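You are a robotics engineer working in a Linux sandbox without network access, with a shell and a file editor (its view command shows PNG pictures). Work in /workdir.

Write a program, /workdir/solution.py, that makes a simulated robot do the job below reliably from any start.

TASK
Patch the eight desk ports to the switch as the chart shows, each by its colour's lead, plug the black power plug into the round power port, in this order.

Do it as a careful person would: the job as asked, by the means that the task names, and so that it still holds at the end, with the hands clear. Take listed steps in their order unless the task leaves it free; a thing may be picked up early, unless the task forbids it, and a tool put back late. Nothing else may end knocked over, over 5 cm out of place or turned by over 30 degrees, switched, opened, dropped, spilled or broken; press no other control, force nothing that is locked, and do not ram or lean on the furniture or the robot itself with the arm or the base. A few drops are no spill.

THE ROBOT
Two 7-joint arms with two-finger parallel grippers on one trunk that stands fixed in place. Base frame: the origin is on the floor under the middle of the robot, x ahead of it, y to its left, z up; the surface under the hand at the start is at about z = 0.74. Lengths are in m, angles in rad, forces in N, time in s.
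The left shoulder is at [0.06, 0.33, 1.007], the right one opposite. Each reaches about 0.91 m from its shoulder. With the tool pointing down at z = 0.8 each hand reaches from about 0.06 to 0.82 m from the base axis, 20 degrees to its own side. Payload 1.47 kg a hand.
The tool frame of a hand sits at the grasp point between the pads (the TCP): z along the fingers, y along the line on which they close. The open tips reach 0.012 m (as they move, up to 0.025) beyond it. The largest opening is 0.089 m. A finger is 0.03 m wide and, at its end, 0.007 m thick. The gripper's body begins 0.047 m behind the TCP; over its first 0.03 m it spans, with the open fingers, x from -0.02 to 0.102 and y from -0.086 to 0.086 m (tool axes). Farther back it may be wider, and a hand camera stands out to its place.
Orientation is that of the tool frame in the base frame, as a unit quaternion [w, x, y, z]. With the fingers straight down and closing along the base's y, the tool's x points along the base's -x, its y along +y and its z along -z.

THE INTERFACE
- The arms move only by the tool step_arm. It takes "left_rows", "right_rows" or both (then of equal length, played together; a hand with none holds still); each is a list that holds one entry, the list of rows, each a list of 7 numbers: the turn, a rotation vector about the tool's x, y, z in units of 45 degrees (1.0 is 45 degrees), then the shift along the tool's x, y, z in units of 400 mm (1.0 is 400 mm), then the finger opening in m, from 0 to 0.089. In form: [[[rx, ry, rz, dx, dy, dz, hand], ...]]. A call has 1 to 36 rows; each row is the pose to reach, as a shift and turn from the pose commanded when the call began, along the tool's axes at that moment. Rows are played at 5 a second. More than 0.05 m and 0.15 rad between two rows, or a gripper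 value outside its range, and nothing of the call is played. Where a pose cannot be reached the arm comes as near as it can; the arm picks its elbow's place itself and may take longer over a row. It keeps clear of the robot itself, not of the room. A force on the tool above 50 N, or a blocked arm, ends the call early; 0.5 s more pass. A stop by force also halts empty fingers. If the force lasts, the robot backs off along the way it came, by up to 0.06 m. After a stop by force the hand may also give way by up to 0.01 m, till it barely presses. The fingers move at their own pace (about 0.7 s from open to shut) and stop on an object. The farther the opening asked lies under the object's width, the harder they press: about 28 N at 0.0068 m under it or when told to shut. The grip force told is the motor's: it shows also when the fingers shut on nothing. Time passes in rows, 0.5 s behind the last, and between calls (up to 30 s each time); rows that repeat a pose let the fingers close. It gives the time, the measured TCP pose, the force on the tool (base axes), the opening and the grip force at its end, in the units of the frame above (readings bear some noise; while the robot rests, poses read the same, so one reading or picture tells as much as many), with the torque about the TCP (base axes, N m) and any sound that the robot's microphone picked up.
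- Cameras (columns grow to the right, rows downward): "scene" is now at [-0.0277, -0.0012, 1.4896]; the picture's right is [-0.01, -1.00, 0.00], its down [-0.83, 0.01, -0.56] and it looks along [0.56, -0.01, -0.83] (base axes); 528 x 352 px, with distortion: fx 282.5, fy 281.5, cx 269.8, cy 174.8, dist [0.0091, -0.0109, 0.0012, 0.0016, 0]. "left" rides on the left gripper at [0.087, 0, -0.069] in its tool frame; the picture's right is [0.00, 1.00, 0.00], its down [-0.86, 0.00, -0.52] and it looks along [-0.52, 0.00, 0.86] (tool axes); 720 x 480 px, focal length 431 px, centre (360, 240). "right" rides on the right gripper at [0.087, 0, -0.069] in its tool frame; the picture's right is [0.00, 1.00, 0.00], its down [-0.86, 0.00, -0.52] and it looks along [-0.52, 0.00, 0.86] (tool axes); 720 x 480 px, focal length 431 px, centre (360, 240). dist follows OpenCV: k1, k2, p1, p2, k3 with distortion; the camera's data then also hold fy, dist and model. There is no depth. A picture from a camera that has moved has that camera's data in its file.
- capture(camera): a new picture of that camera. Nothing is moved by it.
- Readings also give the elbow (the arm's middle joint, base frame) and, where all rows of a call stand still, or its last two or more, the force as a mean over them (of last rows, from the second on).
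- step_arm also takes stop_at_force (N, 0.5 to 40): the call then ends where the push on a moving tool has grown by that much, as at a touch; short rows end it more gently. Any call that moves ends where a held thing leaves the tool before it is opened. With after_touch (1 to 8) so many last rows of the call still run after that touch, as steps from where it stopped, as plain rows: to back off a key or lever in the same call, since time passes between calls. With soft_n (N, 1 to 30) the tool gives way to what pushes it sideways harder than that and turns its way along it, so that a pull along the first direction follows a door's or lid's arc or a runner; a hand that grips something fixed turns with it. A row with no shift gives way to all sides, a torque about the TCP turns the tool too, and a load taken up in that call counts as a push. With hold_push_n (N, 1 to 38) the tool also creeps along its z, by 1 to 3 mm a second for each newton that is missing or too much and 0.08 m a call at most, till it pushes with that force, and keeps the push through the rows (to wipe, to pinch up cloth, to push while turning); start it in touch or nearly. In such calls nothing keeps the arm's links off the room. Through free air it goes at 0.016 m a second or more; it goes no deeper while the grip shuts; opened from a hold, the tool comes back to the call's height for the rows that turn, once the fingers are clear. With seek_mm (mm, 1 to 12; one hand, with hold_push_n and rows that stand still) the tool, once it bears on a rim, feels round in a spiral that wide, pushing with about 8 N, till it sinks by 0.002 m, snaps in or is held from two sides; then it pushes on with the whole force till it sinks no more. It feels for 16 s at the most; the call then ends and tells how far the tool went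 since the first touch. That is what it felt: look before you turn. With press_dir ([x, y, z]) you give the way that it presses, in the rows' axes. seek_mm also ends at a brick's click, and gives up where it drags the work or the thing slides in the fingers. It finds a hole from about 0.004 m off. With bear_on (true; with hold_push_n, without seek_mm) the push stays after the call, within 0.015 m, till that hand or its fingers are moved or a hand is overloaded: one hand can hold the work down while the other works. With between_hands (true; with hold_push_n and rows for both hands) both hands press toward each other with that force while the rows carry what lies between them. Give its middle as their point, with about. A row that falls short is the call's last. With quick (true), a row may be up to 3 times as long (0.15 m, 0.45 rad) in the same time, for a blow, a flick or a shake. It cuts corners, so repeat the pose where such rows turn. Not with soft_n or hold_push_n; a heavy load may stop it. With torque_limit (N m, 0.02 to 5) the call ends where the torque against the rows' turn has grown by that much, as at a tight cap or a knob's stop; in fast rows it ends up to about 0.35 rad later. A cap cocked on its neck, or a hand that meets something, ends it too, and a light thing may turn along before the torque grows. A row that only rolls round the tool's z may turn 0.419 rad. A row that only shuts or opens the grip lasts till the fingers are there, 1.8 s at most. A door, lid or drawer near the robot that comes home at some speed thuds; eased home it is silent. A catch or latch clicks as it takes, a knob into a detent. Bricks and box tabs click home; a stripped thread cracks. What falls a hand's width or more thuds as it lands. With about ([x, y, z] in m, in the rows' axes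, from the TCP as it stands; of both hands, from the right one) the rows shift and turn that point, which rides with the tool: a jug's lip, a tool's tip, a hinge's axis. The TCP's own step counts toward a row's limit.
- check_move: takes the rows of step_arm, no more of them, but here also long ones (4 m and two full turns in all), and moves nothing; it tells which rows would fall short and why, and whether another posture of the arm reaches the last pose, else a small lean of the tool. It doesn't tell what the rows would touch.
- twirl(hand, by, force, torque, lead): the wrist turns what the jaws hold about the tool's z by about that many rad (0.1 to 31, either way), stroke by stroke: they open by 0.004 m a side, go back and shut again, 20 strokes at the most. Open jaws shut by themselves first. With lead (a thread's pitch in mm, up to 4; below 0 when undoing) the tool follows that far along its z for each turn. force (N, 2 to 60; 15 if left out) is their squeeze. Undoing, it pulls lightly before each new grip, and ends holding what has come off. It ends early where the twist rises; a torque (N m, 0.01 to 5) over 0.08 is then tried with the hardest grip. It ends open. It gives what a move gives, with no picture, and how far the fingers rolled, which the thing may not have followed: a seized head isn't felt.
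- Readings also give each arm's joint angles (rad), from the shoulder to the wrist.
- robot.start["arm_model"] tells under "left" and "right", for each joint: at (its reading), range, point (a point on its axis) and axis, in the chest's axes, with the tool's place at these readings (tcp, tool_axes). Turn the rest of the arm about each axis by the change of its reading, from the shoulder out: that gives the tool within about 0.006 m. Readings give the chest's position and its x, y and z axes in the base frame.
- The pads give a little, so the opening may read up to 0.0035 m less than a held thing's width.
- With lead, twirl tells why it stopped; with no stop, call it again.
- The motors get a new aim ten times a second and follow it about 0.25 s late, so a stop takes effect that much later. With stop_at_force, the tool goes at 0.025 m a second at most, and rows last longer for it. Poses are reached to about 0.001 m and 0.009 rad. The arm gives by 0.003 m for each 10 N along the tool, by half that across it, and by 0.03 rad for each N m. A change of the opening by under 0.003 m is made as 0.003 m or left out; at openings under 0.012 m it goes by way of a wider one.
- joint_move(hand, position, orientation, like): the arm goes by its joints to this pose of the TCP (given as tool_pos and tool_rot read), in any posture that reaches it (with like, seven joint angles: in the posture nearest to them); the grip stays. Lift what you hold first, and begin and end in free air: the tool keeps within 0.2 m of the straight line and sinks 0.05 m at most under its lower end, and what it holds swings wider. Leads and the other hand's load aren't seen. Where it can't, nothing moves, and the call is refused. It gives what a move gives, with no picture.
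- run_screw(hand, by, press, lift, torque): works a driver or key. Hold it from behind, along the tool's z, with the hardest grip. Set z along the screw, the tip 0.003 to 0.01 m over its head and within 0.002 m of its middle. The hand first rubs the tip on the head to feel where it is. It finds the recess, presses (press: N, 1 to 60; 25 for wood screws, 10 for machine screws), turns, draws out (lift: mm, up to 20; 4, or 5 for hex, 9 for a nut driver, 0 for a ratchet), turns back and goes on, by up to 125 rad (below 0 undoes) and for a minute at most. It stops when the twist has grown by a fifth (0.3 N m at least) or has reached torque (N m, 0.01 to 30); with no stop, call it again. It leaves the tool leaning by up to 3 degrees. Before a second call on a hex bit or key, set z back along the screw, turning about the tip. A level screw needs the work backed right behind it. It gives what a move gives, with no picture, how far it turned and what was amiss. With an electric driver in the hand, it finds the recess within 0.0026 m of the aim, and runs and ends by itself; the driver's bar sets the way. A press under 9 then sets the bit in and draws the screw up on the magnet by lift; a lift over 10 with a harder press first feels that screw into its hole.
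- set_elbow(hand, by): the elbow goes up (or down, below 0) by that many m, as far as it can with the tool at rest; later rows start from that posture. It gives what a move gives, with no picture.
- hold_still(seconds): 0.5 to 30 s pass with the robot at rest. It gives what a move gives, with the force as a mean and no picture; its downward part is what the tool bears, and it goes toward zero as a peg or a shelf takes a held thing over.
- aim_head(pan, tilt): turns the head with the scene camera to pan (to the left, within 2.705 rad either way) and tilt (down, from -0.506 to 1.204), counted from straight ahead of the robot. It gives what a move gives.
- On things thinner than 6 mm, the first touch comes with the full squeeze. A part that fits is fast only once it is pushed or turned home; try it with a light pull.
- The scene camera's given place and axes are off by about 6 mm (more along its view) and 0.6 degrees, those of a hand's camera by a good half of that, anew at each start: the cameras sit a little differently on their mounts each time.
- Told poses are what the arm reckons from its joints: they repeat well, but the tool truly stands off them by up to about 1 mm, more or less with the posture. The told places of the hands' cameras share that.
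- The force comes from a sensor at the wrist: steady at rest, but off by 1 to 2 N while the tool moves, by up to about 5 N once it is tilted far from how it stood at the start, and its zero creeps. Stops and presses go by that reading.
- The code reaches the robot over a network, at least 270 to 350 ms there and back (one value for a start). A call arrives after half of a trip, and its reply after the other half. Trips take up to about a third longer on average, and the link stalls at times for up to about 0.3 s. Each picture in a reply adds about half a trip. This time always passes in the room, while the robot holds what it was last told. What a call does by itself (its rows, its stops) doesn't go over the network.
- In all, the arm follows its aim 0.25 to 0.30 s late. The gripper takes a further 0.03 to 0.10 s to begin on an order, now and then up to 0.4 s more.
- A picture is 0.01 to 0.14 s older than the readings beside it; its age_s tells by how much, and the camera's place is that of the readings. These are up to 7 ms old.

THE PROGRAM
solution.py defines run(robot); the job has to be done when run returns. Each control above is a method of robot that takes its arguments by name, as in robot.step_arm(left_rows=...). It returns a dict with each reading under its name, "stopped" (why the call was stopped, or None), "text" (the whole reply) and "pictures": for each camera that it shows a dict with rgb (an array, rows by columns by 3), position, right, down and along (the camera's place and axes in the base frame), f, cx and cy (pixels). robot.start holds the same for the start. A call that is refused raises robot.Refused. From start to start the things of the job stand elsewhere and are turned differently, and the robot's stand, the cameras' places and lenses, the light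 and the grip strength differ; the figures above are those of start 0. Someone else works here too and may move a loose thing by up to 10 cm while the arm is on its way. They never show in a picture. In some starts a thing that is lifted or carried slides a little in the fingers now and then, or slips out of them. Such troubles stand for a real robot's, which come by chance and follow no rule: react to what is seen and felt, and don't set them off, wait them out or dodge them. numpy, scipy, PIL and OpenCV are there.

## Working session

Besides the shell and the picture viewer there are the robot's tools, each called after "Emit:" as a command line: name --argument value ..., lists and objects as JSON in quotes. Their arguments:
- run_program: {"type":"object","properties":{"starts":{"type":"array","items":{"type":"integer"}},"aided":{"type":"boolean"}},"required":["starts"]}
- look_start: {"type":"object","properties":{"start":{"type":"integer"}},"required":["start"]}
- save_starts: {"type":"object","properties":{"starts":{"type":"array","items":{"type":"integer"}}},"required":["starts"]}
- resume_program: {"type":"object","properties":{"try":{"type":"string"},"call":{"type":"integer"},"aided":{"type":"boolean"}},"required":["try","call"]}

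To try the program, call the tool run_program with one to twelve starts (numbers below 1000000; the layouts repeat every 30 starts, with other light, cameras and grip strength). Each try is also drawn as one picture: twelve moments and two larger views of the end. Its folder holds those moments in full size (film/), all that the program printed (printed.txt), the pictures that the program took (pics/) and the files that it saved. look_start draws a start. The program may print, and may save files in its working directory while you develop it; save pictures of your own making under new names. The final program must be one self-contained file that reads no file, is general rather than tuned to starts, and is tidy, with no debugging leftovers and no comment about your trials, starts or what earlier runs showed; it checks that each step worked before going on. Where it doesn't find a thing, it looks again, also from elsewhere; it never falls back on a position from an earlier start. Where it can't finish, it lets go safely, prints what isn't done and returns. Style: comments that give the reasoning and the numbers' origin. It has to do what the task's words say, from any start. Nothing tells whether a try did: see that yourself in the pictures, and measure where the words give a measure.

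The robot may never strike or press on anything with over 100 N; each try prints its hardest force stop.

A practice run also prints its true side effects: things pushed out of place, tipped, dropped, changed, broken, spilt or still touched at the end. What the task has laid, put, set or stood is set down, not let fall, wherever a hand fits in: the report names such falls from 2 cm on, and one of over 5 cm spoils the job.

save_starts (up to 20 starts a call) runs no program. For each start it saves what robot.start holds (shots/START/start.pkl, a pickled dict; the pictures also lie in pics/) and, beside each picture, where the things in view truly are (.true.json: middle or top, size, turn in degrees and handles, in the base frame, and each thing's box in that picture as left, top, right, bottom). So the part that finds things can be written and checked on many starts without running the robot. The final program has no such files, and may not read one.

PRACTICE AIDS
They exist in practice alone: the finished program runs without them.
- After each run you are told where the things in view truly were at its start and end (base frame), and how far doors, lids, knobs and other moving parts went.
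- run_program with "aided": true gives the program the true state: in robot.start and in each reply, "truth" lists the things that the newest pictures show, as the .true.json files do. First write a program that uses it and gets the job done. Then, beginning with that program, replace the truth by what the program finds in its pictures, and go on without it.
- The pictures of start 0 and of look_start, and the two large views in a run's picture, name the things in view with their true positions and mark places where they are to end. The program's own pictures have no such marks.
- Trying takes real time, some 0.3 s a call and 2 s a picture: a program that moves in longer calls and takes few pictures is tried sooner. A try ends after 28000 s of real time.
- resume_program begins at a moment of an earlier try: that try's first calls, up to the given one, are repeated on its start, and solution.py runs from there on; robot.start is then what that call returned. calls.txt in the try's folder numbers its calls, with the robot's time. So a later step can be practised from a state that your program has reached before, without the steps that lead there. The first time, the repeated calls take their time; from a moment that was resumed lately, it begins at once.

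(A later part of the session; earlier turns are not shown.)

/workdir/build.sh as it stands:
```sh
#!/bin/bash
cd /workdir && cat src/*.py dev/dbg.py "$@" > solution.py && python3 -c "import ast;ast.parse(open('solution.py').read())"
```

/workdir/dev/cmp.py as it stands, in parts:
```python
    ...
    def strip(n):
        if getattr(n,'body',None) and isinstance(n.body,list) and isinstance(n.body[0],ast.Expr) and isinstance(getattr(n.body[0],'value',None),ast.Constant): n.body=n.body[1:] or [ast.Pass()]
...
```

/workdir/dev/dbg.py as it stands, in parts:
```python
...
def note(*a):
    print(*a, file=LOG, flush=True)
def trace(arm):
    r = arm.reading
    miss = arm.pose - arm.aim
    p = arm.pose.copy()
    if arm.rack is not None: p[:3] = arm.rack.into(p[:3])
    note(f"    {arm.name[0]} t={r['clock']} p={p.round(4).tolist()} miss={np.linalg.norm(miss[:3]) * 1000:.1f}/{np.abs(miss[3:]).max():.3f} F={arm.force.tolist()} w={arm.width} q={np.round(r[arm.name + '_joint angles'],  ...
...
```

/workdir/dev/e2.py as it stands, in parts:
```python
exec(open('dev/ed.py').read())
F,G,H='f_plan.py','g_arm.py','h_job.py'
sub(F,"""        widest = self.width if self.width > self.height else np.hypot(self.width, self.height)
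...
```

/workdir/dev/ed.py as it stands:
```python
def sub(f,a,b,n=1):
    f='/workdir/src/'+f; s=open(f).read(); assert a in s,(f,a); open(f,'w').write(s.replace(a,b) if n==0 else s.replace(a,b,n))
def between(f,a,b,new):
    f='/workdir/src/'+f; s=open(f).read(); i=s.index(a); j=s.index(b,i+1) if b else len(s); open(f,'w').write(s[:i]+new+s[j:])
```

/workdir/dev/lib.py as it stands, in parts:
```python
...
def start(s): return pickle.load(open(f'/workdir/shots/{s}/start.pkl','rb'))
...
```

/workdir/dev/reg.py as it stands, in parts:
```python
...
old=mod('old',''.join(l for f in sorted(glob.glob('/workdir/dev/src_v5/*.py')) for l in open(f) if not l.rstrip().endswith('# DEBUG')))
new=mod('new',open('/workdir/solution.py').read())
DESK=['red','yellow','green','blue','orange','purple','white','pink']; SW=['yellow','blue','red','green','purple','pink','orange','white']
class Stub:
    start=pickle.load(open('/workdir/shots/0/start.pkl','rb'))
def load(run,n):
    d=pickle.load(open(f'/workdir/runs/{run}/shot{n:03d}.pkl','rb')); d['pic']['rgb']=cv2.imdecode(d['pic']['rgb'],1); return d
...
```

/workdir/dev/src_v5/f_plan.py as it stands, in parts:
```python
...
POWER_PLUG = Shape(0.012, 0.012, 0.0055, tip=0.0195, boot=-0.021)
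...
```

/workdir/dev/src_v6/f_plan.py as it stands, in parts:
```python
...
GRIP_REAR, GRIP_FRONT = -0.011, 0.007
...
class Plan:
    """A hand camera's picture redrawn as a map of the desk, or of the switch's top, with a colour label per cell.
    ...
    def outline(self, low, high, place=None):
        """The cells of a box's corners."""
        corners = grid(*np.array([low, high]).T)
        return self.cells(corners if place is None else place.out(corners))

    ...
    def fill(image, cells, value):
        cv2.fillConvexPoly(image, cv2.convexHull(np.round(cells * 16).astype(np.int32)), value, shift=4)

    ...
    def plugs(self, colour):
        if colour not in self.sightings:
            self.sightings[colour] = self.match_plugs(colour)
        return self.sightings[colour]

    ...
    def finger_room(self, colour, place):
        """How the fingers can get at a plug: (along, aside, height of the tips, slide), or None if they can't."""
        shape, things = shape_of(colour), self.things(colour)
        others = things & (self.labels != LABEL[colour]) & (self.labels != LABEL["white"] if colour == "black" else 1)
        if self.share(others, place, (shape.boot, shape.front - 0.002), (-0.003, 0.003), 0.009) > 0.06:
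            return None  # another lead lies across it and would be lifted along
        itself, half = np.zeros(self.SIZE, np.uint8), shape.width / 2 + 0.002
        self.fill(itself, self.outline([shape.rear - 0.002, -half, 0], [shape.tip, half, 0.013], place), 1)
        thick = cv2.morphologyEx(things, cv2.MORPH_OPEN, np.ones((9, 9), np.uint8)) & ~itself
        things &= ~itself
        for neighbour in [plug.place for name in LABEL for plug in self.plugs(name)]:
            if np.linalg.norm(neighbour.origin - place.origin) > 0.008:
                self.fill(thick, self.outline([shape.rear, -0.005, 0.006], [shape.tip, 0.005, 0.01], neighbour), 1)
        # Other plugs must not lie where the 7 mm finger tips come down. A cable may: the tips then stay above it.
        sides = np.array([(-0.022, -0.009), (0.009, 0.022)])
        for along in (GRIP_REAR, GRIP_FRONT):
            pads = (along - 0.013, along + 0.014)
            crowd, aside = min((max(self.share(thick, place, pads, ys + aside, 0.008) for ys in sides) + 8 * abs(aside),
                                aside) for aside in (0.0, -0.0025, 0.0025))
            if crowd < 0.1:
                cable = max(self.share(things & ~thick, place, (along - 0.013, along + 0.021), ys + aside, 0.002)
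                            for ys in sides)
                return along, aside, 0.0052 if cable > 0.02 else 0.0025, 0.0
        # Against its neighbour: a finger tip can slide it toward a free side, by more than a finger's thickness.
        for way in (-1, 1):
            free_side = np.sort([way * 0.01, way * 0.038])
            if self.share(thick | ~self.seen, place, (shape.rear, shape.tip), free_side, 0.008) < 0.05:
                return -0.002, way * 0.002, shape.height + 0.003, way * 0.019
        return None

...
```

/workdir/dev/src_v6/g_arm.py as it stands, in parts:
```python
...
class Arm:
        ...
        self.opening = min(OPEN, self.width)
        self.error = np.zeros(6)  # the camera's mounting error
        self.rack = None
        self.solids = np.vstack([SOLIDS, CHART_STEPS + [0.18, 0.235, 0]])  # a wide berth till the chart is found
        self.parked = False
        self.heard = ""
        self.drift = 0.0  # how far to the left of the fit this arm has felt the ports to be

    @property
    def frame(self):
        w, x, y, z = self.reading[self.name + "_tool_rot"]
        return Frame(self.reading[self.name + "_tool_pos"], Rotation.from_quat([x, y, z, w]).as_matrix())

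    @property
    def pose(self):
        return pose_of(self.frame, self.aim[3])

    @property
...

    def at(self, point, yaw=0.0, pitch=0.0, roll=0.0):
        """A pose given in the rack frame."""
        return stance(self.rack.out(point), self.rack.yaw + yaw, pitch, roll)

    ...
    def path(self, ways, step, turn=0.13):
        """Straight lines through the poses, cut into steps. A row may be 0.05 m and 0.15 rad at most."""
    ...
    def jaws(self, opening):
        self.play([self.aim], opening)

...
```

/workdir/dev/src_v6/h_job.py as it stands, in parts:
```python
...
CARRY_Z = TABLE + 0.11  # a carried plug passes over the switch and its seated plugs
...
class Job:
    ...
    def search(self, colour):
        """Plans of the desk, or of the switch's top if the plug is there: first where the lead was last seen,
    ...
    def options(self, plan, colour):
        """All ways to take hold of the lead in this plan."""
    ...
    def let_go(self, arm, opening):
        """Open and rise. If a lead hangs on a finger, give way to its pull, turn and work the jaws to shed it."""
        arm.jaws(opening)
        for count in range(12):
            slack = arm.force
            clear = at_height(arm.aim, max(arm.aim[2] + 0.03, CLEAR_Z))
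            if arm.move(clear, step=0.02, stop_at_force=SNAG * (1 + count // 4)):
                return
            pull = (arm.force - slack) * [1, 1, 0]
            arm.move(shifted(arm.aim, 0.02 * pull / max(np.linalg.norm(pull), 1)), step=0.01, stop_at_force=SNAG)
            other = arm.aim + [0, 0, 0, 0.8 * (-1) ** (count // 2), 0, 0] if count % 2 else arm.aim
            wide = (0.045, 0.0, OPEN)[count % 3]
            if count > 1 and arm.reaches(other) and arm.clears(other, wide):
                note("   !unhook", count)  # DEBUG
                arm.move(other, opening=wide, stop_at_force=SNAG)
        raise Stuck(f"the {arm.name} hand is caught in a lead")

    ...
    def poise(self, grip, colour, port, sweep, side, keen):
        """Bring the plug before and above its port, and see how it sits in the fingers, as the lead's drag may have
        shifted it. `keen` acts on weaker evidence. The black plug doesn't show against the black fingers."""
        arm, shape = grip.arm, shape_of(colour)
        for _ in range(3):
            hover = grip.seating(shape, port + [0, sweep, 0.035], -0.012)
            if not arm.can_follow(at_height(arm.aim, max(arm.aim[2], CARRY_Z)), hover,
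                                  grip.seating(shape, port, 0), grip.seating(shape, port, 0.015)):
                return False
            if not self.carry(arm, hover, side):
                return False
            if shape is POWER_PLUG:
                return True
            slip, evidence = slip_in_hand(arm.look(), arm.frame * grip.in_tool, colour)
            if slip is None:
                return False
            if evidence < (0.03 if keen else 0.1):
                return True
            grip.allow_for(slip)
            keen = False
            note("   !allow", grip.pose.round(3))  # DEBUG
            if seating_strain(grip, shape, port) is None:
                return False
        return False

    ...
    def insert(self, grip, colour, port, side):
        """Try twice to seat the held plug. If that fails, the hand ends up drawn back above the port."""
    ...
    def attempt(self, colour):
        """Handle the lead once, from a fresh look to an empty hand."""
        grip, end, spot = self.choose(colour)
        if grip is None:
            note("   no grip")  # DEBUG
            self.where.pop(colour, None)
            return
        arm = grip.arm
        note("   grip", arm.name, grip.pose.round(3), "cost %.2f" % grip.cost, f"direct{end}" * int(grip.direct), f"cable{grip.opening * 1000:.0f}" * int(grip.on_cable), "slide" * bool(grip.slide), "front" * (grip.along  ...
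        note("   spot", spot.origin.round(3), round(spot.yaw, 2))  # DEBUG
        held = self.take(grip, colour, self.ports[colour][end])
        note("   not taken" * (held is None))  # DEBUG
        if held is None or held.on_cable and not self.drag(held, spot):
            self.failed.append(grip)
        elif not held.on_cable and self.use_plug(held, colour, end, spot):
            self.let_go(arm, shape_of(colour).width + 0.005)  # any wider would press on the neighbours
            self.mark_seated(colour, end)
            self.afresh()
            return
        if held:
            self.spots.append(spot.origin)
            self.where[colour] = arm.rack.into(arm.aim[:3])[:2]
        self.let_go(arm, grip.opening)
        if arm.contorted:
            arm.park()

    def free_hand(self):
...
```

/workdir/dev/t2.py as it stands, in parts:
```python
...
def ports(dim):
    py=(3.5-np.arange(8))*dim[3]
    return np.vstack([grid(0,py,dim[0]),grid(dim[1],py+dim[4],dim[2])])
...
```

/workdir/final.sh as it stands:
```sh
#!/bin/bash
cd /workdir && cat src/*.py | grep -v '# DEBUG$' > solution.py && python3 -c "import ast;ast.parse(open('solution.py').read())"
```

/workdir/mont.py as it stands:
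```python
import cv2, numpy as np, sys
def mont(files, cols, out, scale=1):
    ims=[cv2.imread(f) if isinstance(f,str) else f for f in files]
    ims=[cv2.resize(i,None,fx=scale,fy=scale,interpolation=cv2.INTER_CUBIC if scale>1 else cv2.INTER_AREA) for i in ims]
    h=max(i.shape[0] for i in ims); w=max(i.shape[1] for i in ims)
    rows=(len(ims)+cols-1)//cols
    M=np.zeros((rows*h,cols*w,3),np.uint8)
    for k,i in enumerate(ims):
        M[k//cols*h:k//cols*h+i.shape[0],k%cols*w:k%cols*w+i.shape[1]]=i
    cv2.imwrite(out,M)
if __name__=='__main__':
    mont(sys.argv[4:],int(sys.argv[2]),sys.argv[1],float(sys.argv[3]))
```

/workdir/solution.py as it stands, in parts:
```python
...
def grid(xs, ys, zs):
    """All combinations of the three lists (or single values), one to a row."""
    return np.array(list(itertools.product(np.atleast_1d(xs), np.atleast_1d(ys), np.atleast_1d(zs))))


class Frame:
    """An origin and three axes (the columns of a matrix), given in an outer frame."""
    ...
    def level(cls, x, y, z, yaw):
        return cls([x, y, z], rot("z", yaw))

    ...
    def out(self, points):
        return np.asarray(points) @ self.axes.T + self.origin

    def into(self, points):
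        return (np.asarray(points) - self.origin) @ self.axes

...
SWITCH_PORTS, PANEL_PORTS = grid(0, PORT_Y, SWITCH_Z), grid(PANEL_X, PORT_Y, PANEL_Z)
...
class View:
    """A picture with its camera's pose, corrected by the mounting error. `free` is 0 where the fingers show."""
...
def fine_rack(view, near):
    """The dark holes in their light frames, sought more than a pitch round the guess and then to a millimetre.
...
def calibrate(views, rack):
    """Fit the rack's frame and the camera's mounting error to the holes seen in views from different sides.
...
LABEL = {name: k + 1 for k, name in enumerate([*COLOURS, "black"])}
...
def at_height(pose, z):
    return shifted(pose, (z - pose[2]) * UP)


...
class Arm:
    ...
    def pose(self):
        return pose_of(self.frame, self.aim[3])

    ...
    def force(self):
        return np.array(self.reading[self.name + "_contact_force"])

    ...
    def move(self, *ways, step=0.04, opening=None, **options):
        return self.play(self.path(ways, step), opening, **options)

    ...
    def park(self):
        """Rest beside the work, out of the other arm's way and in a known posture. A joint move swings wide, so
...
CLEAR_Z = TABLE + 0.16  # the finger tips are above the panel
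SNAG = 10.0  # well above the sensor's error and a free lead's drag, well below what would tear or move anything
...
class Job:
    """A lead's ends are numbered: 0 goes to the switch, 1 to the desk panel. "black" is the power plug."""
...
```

View /workdir/v/a.png

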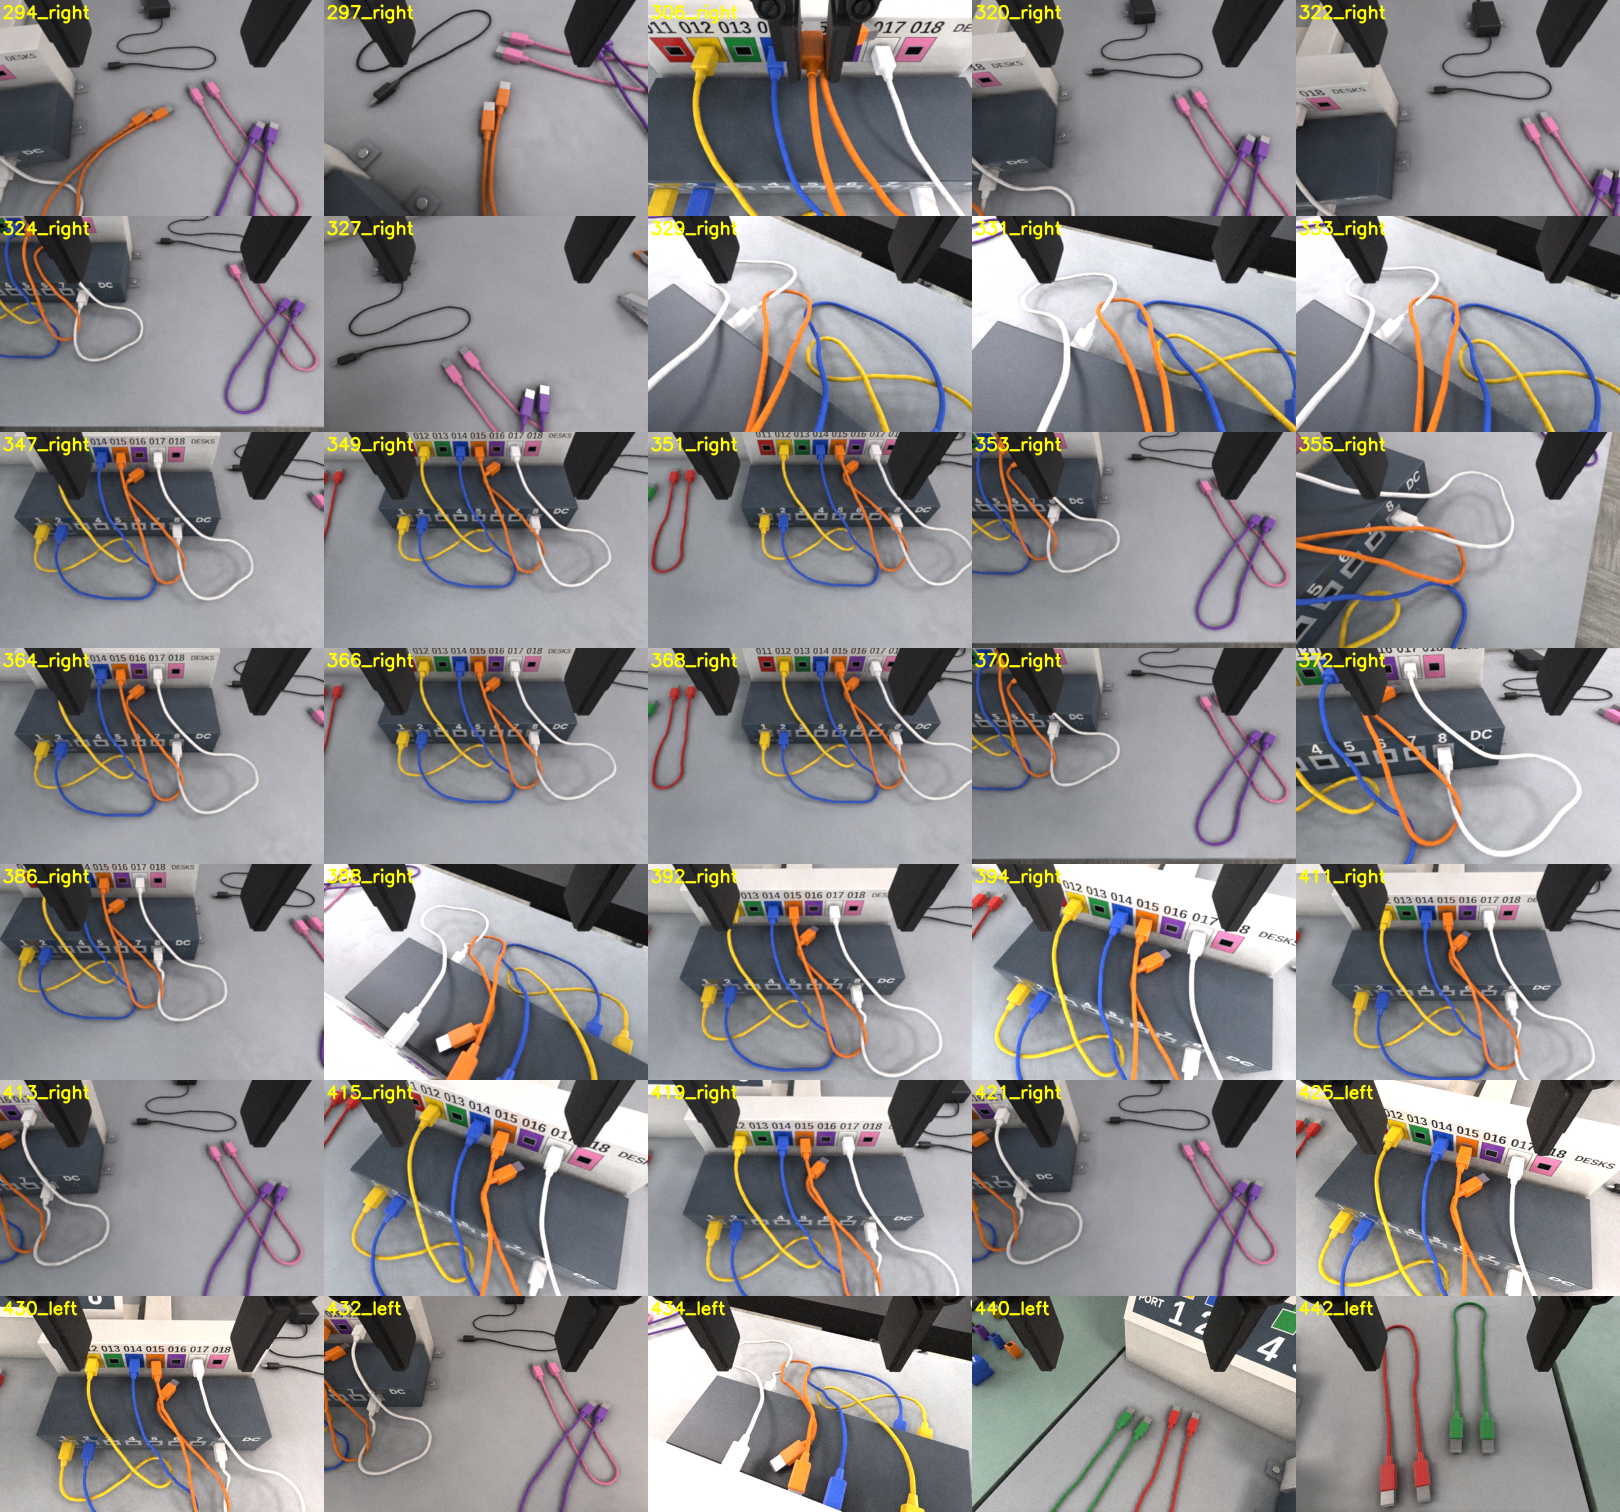

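View /workdir/v/b.png

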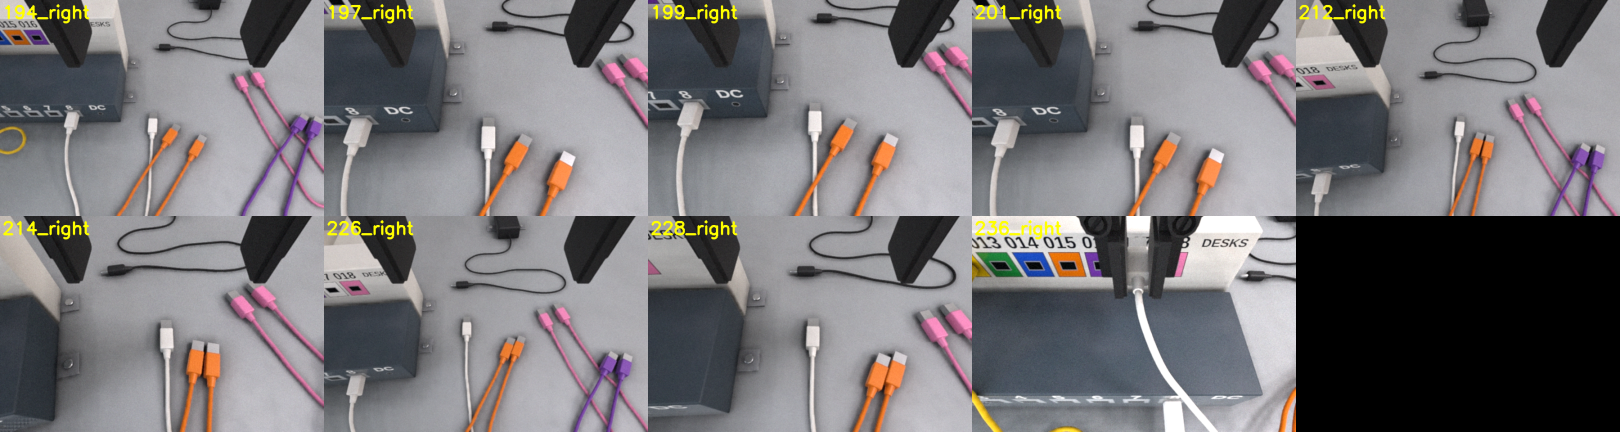

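```bash
cd /workdir; python3 - <<'E'
import cv2,numpy as np,sys
sys.path.insert(0,'/workdir')
from mont import mont
ims=[]
for n in ('297','306','388','394'):
    im=cv2.imread(f'runs/027_start223/pics/{n}_right.png')[::-1,::-1].copy(); ims.append(im)
mont(ims,2,'v/a.png',1.0)
E
```

```text
(no output)
```

View /workdir/v/a.png

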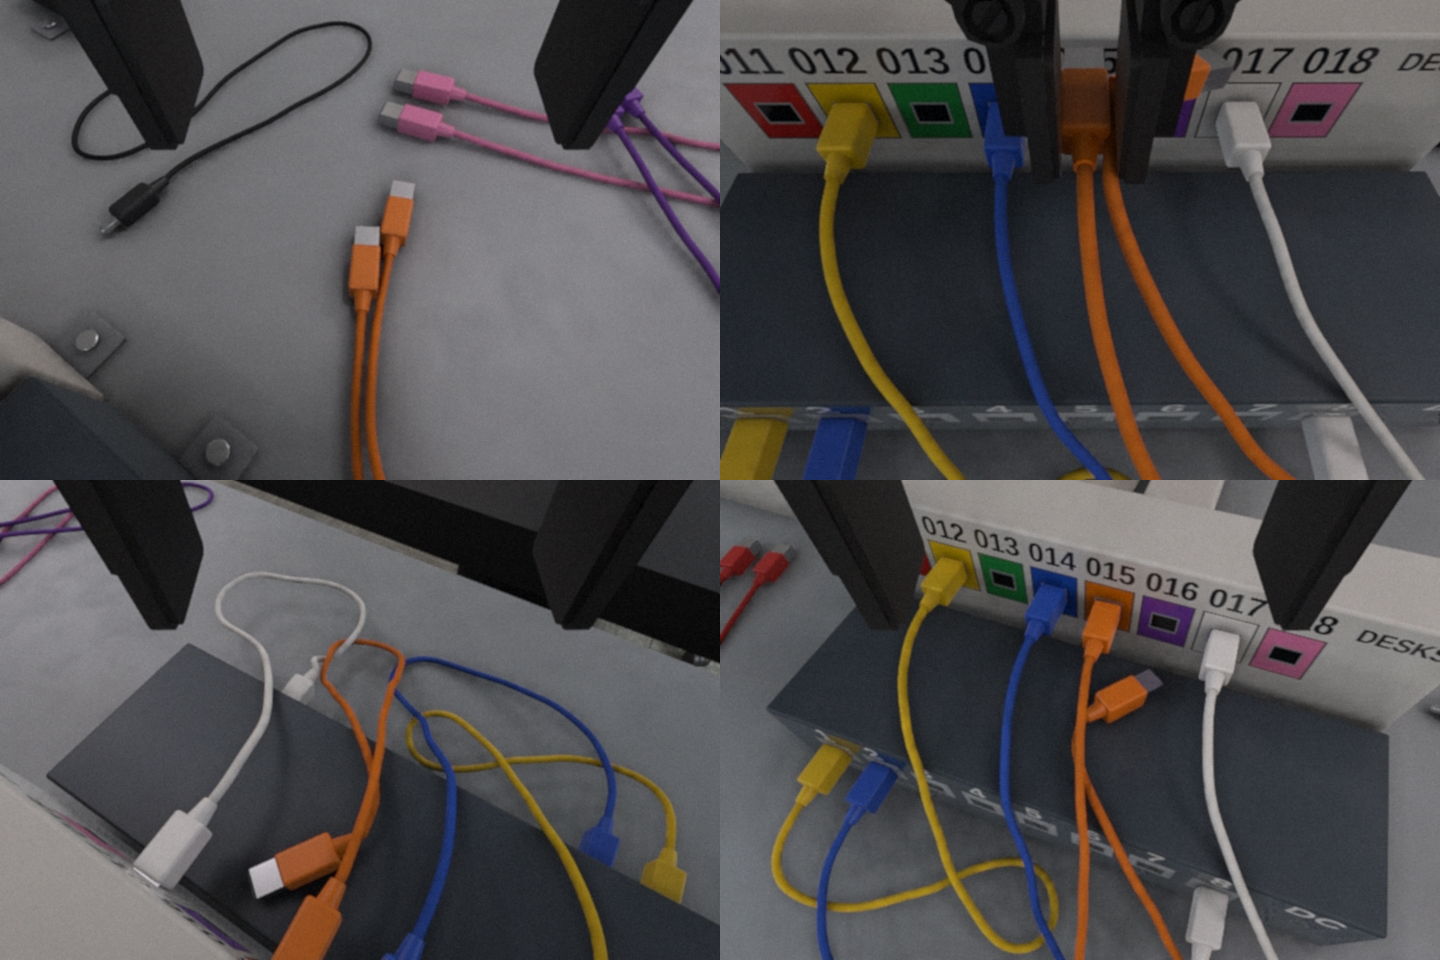

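```bash
cd /workdir; python3 - <<'E'
import cv2,numpy as np,sys
sys.path.insert(0,'/workdir')
from mont import mont
ims=[]
for n in ('306_right','236_right','281_left'):
    im=cv2.imread(f'runs/027_start223/pics/{n}.png')[::-1,::-1][0:260,260:480].copy(); ims.append(cv2.resize(np.clip(im*1.8,0,255).astype(np.uint8),None,fx=2.2,fy=2.2,interpolation=cv2.INTER_CUBIC))
mont(ims,3,'v/a.png',1.0)
E
awk '$2>640 && $2<760 {printf "%s:%s:%s ", $1,$2,substr($4,1,4)}' runs/027_start223/calls.txt; echo; cat runs/02[3-6]*/trace.txt | grep -o 'q=\[.*' | sed -E 's/q=\[[^]]*\]//; s/[0-9.]+/N/g' | sort | uniq -c | sort -rn | head -20 | cut -c1-260
cat > dev/t_215.py <<'E'

def run(robot):
    job = Job(robot); arm = job.arms[0]
    def show(tag):
        r = arm.reading
        print(tag, arm.pose.round(3).tolist(), np.round(r['left_joint angles'], 2).tolist(), arm.force.tolist(), arm.width, r.get('stopped'), '|', [l[:200] for l in str(r.get('text')).split('\n') if not l.startswith(('left_', 'right_', 'chest', 'clock', 'head'))])
    show('start'); print([j['range'] for j in robot.start.get('arm_model', {}).get('left', {}).get('joints', [])])
    for k in range(3):
        ok = arm.move(at_height(arm.aim, max(arm.aim[2] + 0.03, CLEAR_Z)), step=0.02, stop_at_force=SNAG); show(ok)
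    arm.park(); show('park')
E
./final.sh; cat dev/t_215.py >> solution.py
```

```text
259:644.4:step 260:644.8:chec 261:664.9:step 262:665.4:capt 263:668.1:step 264:669.1:step 265:670.5:step 266:672.2:step 267:673.4:step 268:674.7:step 269:676.1:step 270:677.2:step 271:678.9:step 272:680.8:step 273:682.5:step 274:685.1:step 275:688.0:step 276:688.3:capt 277:691.7:step 278:692.0:capt 279:696.0:step 280:696.3:capt 281:700.3:step 282:700.6:capt 283:706.6:step 284:707.0:capt 285:709.6:step 286:710.0:capt 287:712.3:step 288:712.7:capt 289:714.8:step 290:719.0:step 291:720.1:step 292:722.4:step 293:723.6:step 294:725.8:step 295:728.9:step 296:731.5:step 297:735.2:step 298:737.2:step 299:743.1:step 300:748.8:step 301:749.1:capt 302:752.1:step 303:752.4:capt 304:754.8:step 305:755.1:capt 306:758.9:step 307:759.3:capt 
   5088   
    204  snap 
     14   stopped in row N (right hand): the force on the tool changed by as much as was asked; the commanded pose now lies on the row's line, as far along as the tool got
      8   stopped in row N (left hand): the force on the tool changed by as much as was asked; the commanded pose now lies on the row's line, as far along as the tool got
      3   stopped in row N (right hand): the force on the tool passed its limit at N N (the readings are from after the stop); the commanded pose is now the measured one
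```

View /workdir/v/a.png

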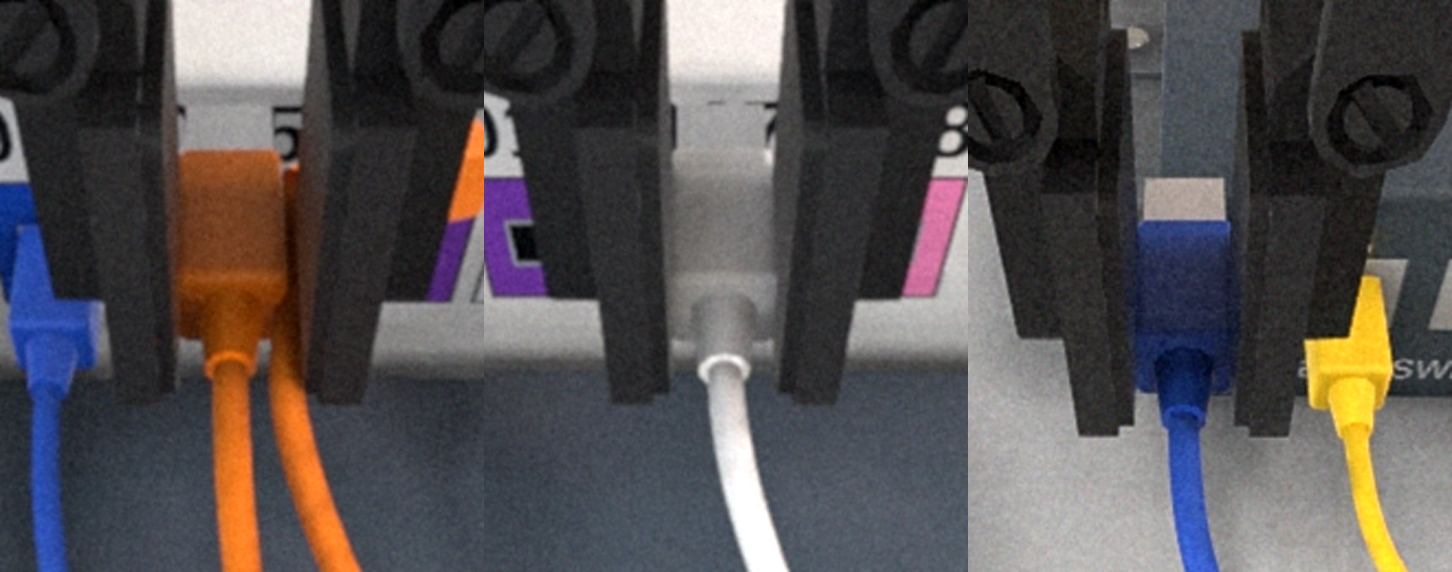

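Emit:
resume_program --try "027_start215" --call 286 --aided false

```text
start 215: the program ran to its end; ended at 795 s after 5 calls; force stops 0; side effects: none; picture: runs/028_start215/film.png
truly, at the start (base frame, m): red patch lead middle [0.392, 0.464, 0.742]; red plug middle [0.513, 0.489, 0.746], turned -87.0 degrees; red plug middle [0.515, 0.456, 0.746], turned -89.0 degrees; yellow patch lead middle [0.393, 0.385, 0.744]; yellow plug middle [0.511, 0.338, 0.746], turned -121.0 degrees; yellow plug middle [0.487, 0.312, 0.746], turned -115.0 degrees; green patch lead middle [0.51, 0.525, 0.743]; green plug middle [0.632, 0.538, 0.746], turned -87.0 degrees; green plug middle [0.633, 0.505, 0.746], turned -87.0 degrees; blue patch lead middle [0.349, 0.41, 0.744]; blue plug middle [0.473, 0.439, 0.747], turned -115.0 degrees; blue plug middle [0.466, 0.393, 0.747], turned -6.0 degrees; orange patch lead middle [0.5, -0.214, 0.743]; orange plug middle [0.619, -0.18, 0.746], turned -81.0 degrees; orange plug middle [0.622, -0.213, 0.746], turned -85.0 degrees; purple patch lead middle [0.539, -0.376, 0.743]
truly, at the end (base frame, m): red patch lead middle [0.392, 0.464, 0.742]; red plug middle [0.513, 0.489, 0.746], turned -87.0 degrees; red plug middle [0.515, 0.457, 0.746], turned -89.0 degrees; yellow patch lead middle [0.511, 0.181, 0.774]; yellow plug middle [0.645, 0.19, 0.825], turned -90.0 degrees; yellow plug middle [0.54, 0.22, 0.772], turned -91.0 degrees; green patch lead middle [0.51, 0.525, 0.743]; green plug middle [0.632, 0.538, 0.746], turned -87.0 degrees; green plug middle [0.633, 0.505, 0.746], turned -87.0 degrees; blue patch lead middle [0.545, 0.221, 0.773]; blue plug middle [0.619, 0.36, 0.748], turned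 57.0 degrees; blue plug middle [0.645, 0.131, 0.825], turned 88.0 degrees; orange patch lead middle [0.5, -0.214, 0.743]; orange plug middle [0.619, -0.18, 0.746], turned -81.0 degrees; orange plug middle [0.622, -0.213, 0.746], turned -85.0 degrees; purple patch lead middle [0.539, -0.376, 0.743]
start [0.626, 0.374, 0.883, 2.206, -0.011, -0.019] [0.08, 1.3, -1.18, 0.43, -2.03, -1.64, 1.89] [0.2, -0.1, 0.0] 0.0259 None | ['left hand out of reach, approached as far as the arm can: row 1 (row 1: joint 6 at its end (1 is at the shoulder); short by 0.016 m and 0.0 rad)', "left joints allow a turn about the tool's z of: [4.887, -1.222]"]
[]
False [0.625, 0.375, 0.893, 2.206, -0.014, -0.025] [0.14, 1.27, -1.25, 0.56, -1.99, -1.63, 1.82] [0.0, -0.2, -0.1] 0.0259 None | ['left hand out of reach, approached as far as the arm can: row 1 (row 1: joint 6 at its end (1 is at the shoulder); short by 0.006 m and 0.017 rad)', "left joints allow a turn about the tool's z of: [5.061, -1.222]"]
False [0.624, 0.376, 0.909, 2.212, -0.017, -0.029] [0.09, 1.26, -1.23, 0.45, -2.0, -1.67, 1.87] [-0.2, -0.3, -0.1] 0.0259 None | ['left hand out of reach, approached as far as the arm can: row 2 (row 2: joint 6 at its end (1 is at the shoulder); short by 0.013 m and 0.0 rad)', "left joints allow a turn about the tool's z of: [4.887, -1.222]"]
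False [0.624, 0.376, 0.918, 2.214, -0.023, -0.038] [0.11, 1.23, -1.21, 0.5, -2.03, -1.66, 1.86] [0.2, -0.3, 0.0] 0.0259 None | ['left hand out of reach, approached as far as the arm can: row 1 (row 1: joint 6 at its end (1 is at the shoulder); short by 0.007 m and 0.0 rad)', "left joints allow a turn about the tool's z of: [4.887, -1.222]"]
park [0.27, 0.56, 1.05, 1.201, 0.003, 0.001] [-0.7, -0.58, -0.1, 2.33, -0.06, 1.39, -2.71] [0.1, -0.1, 0.1] 0.0259 None | []
```

```bash
cd /workdir; ./final.sh; awk '$2>610 && $2<668 {printf "%s:%s:%s ", $1,$2,substr($4,1,4)}' runs/027_start223/calls.txt; echo; cat runs/02[0-6]*/trace.txt | grep '^   width' | awk '{print $2}' | sort | uniq -c | awk '{printf "%s:%s ",$2,$1}'; echo; cat runs/02[0-6]*/trace.txt | grep '^   square' | awk '{print $3}' | sort | uniq -c | awk '{printf "%s:%s ",$2,$1}'; echo
python3 - <<'E'
import glob,re,collections
# widths at the in-hand picture, and how the attempt ended
c=collections.Counter(); 
for f in glob.glob('/workdir/runs/02[0-6]*/trace.txt'):
    L=open(f).read().split('\n'); col=None
    for i,l in enumerate(L):
        if l.startswith('=='): col=l.split()[1]
        if l.startswith('   slip'):
            w=float(re.search(r'w=([0-9.]+)',L[i-2]).group(1)); c[w]+=1
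            if not 0.0132<w<0.0141: print(f.split('/')[-2],col,L[i-1].strip(),w)
print(sorted(c.items()))
E
```

```text
248:611.9:step 249:613.4:step 250:615.9:join 251:619.8:step 252:620.1:capt 253:626.8:step 254:627.1:capt 255:631.5:step 256:635.7:step 257:636.7:step 258:638.6:step 259:644.4:step 260:644.8:chec 261:664.9:step 262:665.4:capt 
0.0118:2 0.0119:15 0.012:27 0.0121:10 0.0122:6 0.0124:1 0.0125:1 0.0127:1 0.0128:1 0.0129:1 0.0134:33 0.0135:155 0.0136:225 0.0137:207 0.014:5 0.0143:3 0.0144:1 0.0154:1 0.0164:1 0.0168:1 0.0175:1 0.0176:2 0.0179:2 0.018:1 
0.0119:1 0.012:7 0.0121:2 0.0125:1 0.0128:3 0.0129:2 0.0131:1 0.0132:1 0.0133:1 0.0135:1 0.0136:1 0.0137:4 0.0141:1 0.0144:1 0.0154:1 0.0181:2 
022_start149 orange shot 85 0.013
022_start149 orange shot 91 0.013
[(0.013, 2), (0.0133, 5), (0.0134, 16), (0.0135, 102), (0.0136, 145), (0.0137, 148), (0.014, 2)]
```

```bash
cd /workdir; grep -o 'q=\[.*' runs/0*/trace.txt | sed -E 's/q=\[[^]]*\]//; s/stopped.*//' | awk -F: '$2!~/^ *$/ && $2!~/^ *snap *$/' | sort | uniq -c | head -30; grep -l '!empty' runs/*/trace.txt; grep -c '!unhook' runs/*/trace.txt | grep -v ':0'; grep -h "caught in" runs/*/printed.txt | sort | uniq -c; python3 - <<'E'
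import glob,re
# wrist-flipped postures and shortfalls without load
for f in sorted(glob.glob('/workdir/runs/02[2-6]*/trace.txt')):
    n=m=0
    for l in open(f):
        g=re.search(r'miss=([0-9.]+)/([0-9.]+) F=\[(.*?)\].*q=\[(.*?)\](.*)',l)
        if g:
            F=sum(float(x)**2 for x in g[3].split(','))**.5; q=[float(x) for x in g[4].split(',')]
            n+= q[5]<0
            m+= (float(g[1])>6+F/1.1 or float(g[2])>0.07+F/1100) and 'stopped' not in g[5]
    if n or m: print(f.split('/')[-2],'flipped',n,'short',m,end='; ')
E
```

```text
      1 runs/017_start57/trace.txt: thud 
      2 runs/017_start71/trace.txt: thud 
      2 runs/021_start109/trace.txt: thud 
      1 Giving up: the left hand is caught in a lead
022_start122 flipped 2 short 0; 022_start123 flipped 2 short 0; 022_start124 flipped 1 short 0; 022_start125 flipped 2 short 0; 022_start126 flipped 2 short 0; 022_start129 flipped 5 short 0; 022_start139 flipped 2 short 0; 022_start149 flipped 1 short 2; 023_start0 flipped 0 short 3; 024_start0 flipped 0 short 1; 024_start1 flipped 0 short 10; 025_start1 flipped 0 short 3; 025_start2 flipped 0 short 2; 026_start137 flipped 1 short 0; 026_start140 flipped 2 short 0; 026_start142 flipped 2 short 0; 026_start144 flipped 1 short 1; 026_start145 flipped 1 short 0; 026_start150 flipped 2 short 0; 026_start153 flipped 1 short 0; 026_start154 flipped 1 short 0; 026_start159 flipped 2 short 0; 026_start169 flipped 2 short 0; 
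```

```bash
cd /workdir; diff -rq src dev/src_v6; python3 - <<'E'
exec(open('dev/ed.py').read())
between('f_plan.py','''        for neighbour in [plug.place for name in LABEL for plug in self.plugs(name)]:''','''            crowd, aside = min(''','''        necks = []
        for neighbour in [plug.place for name in LABEL for plug in self.plugs(name)]:
            if np.linalg.norm(neighbour.origin - place.origin) > 0.008:
                self.fill(thick, self.outline([shape.rear, -0.005, 0.006], [shape.tip, 0.005, 0.01], neighbour), 1)
                necks += list(place.into(neighbour.out(grid(np.arange(-0.04, shape.rear, 0.005), 0, 0))))
        # Other plugs must not lie where the 7 mm finger tips come down. A cable may: the tips then stay above it.
        # Just behind a plug, though, a cable is off the desk, and would be pinched along if it lay within the jaws.
        sides = np.array([(-0.022, -0.009), (0.009, 0.022)])
        for along in (GRIP_REAR, GRIP_FRONT):
            pads = (along - 0.013, along + 0.014)
            if any(pads[0] < x < pads[1] and abs(y) < 0.0125 for x, y, _ in necks):
                continue
''')
sub('h_job.py','''            if shape is POWER_PLUG:
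                return True
            slip,''','''            if shape is POWER_PLUG:
                return True
            if arm.width > shape.width + 0.0003:  # the pads make a plug read less, so a cable has slipped in too
                note("   !wide", arm.width)  # DEBUG
                return False
            slip,''')
sub('h_job.py','''                return
            pull = (arm.force - slack) * [1, 1, 0]
''','''                return
            if not arm.reading["stopped"] and arm.pose[2] > CARRY_Z:  # nothing pulls: a joint is at its end
                note("   !limit")  # DEBUG
                arm.park()
                return
            pull = (arm.force - slack) * [1, 1, 0]
''')
sub('h_job.py','''        if arm.contorted:
            arm.park()
''','''        arm.park()  # the handling may have left the arm in a posture for which `reaches` doesn't hold
''')
between('g_arm.py','''    @property
    def contorted(self):''','''    def at(self, point''','')
E
./final.sh; cat > dev/t223.py <<'E'
import json,sys,types,glob,cv2,numpy as np,pickle
def mod(name,f):
    m=types.ModuleType(name); sys.modules[name]=m; exec(open(f).read(),m.__dict__); return m
def pic(run,n):
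    f=f'/workdir/runs/{run}/pics/{n}'; p=json.load(open(f+'.json')); p['rgb']=cv2.imread(f+'.png')[:,:,::-1].copy(); return p
DESK=['red','yellow','green','blue','orange','purple','white','pink']; SW=['yellow','blue','red','green','purple','pink','orange','white']
class Stub: start=pickle.load(open('/workdir/shots/0/start.pkl','rb'))
for f in ('/workdir/dev/solution_v6.py','/workdir/solution.py'):
    m=mod('m',f); run='027_start223'
    vs=[m.View(pic(run,n+'_right'),opening=0.089) for n in ('008','010','013','015')]
    rack,err=m.calibrate(vs,m.fine_rack(vs[0],m.Frame.level(0.45,0.065,0.74,0))[1])
    job=m.Job(Stub)
    for a in job.arms: a.rack=rack
    job.ports={c:[m.SWITCH_PORTS[SW.index(c)],m.PANEL_PORTS[DESK.index(c)]] for c in m.COLOURS}; job.ports['black']=[m.POWER_PORT]
    job.where['orange']=np.array([0,-0.3])
    for n in ('294','297'):
        plan=m.Plan(m.View(pic(run,n+'_right'),err,0.089),rack,job.arms[0].solids)
        print(n,[(p.place.origin.round(3).tolist(),round(float(p.place.yaw),2),round(p.score,2),plan.finger_room('orange',p.place)) for p in plan.plugs('orange')])
        for g in sorted(job.options(plan,'orange'),key=lambda g:g.cost)[:1]: print('  ',round(g.cost,2),g.direct,g.on_cable,g.slide,g.along,g.place.origin.round(3))
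E
python3 dev/t223.py
```

```text
294 [([0.051, -0.315, 0.0], -1.22, 0.81, (0.007, 0.0, 0.0025, 0.0)), ([0.05, -0.281, 0.0], -0.97, 0.74, (-0.011, -0.0025, 0.0025, 0.0))]
   0.17 True False 0.0 -0.011 [ 0.05  -0.281  0.   ]
297 [([0.051, -0.315, 0.0], -1.18, 0.85, (0.007, 0.0, 0.0025, 0.0)), ([0.049, -0.281, 0.0], -1.05, 0.75, (-0.011, -0.0025, 0.0025, 0.0))]
   0.17 True False 0.0 -0.011 [ 0.049 -0.281  0.   ]
294 [([0.051, -0.315, 0.0], -1.22, 0.81, (0.007, 0.0, 0.0025, 0.0)), ([0.05, -0.281, 0.0], -0.97, 0.74, (-0.002, 0.002, 0.015, 0.019))]
   3.32 False False 0.0 0.007 [ 0.051 -0.315  0.   ]
297 [([0.051, -0.315, 0.0], -1.18, 0.85, (0.007, 0.0, 0.0025, 0.0)), ([0.049, -0.281, 0.0], -1.05, 0.75, (-0.002, 0.002, 0.015, 0.019))]
   3.32 False False 0.0 0.007 [ 0.051 -0.315  0.   ]
```

```bash
cd /workdir; ./build.sh; cp -r src dev/src_v7; wc -l solution.py
```

```text
1785 solution.py
```

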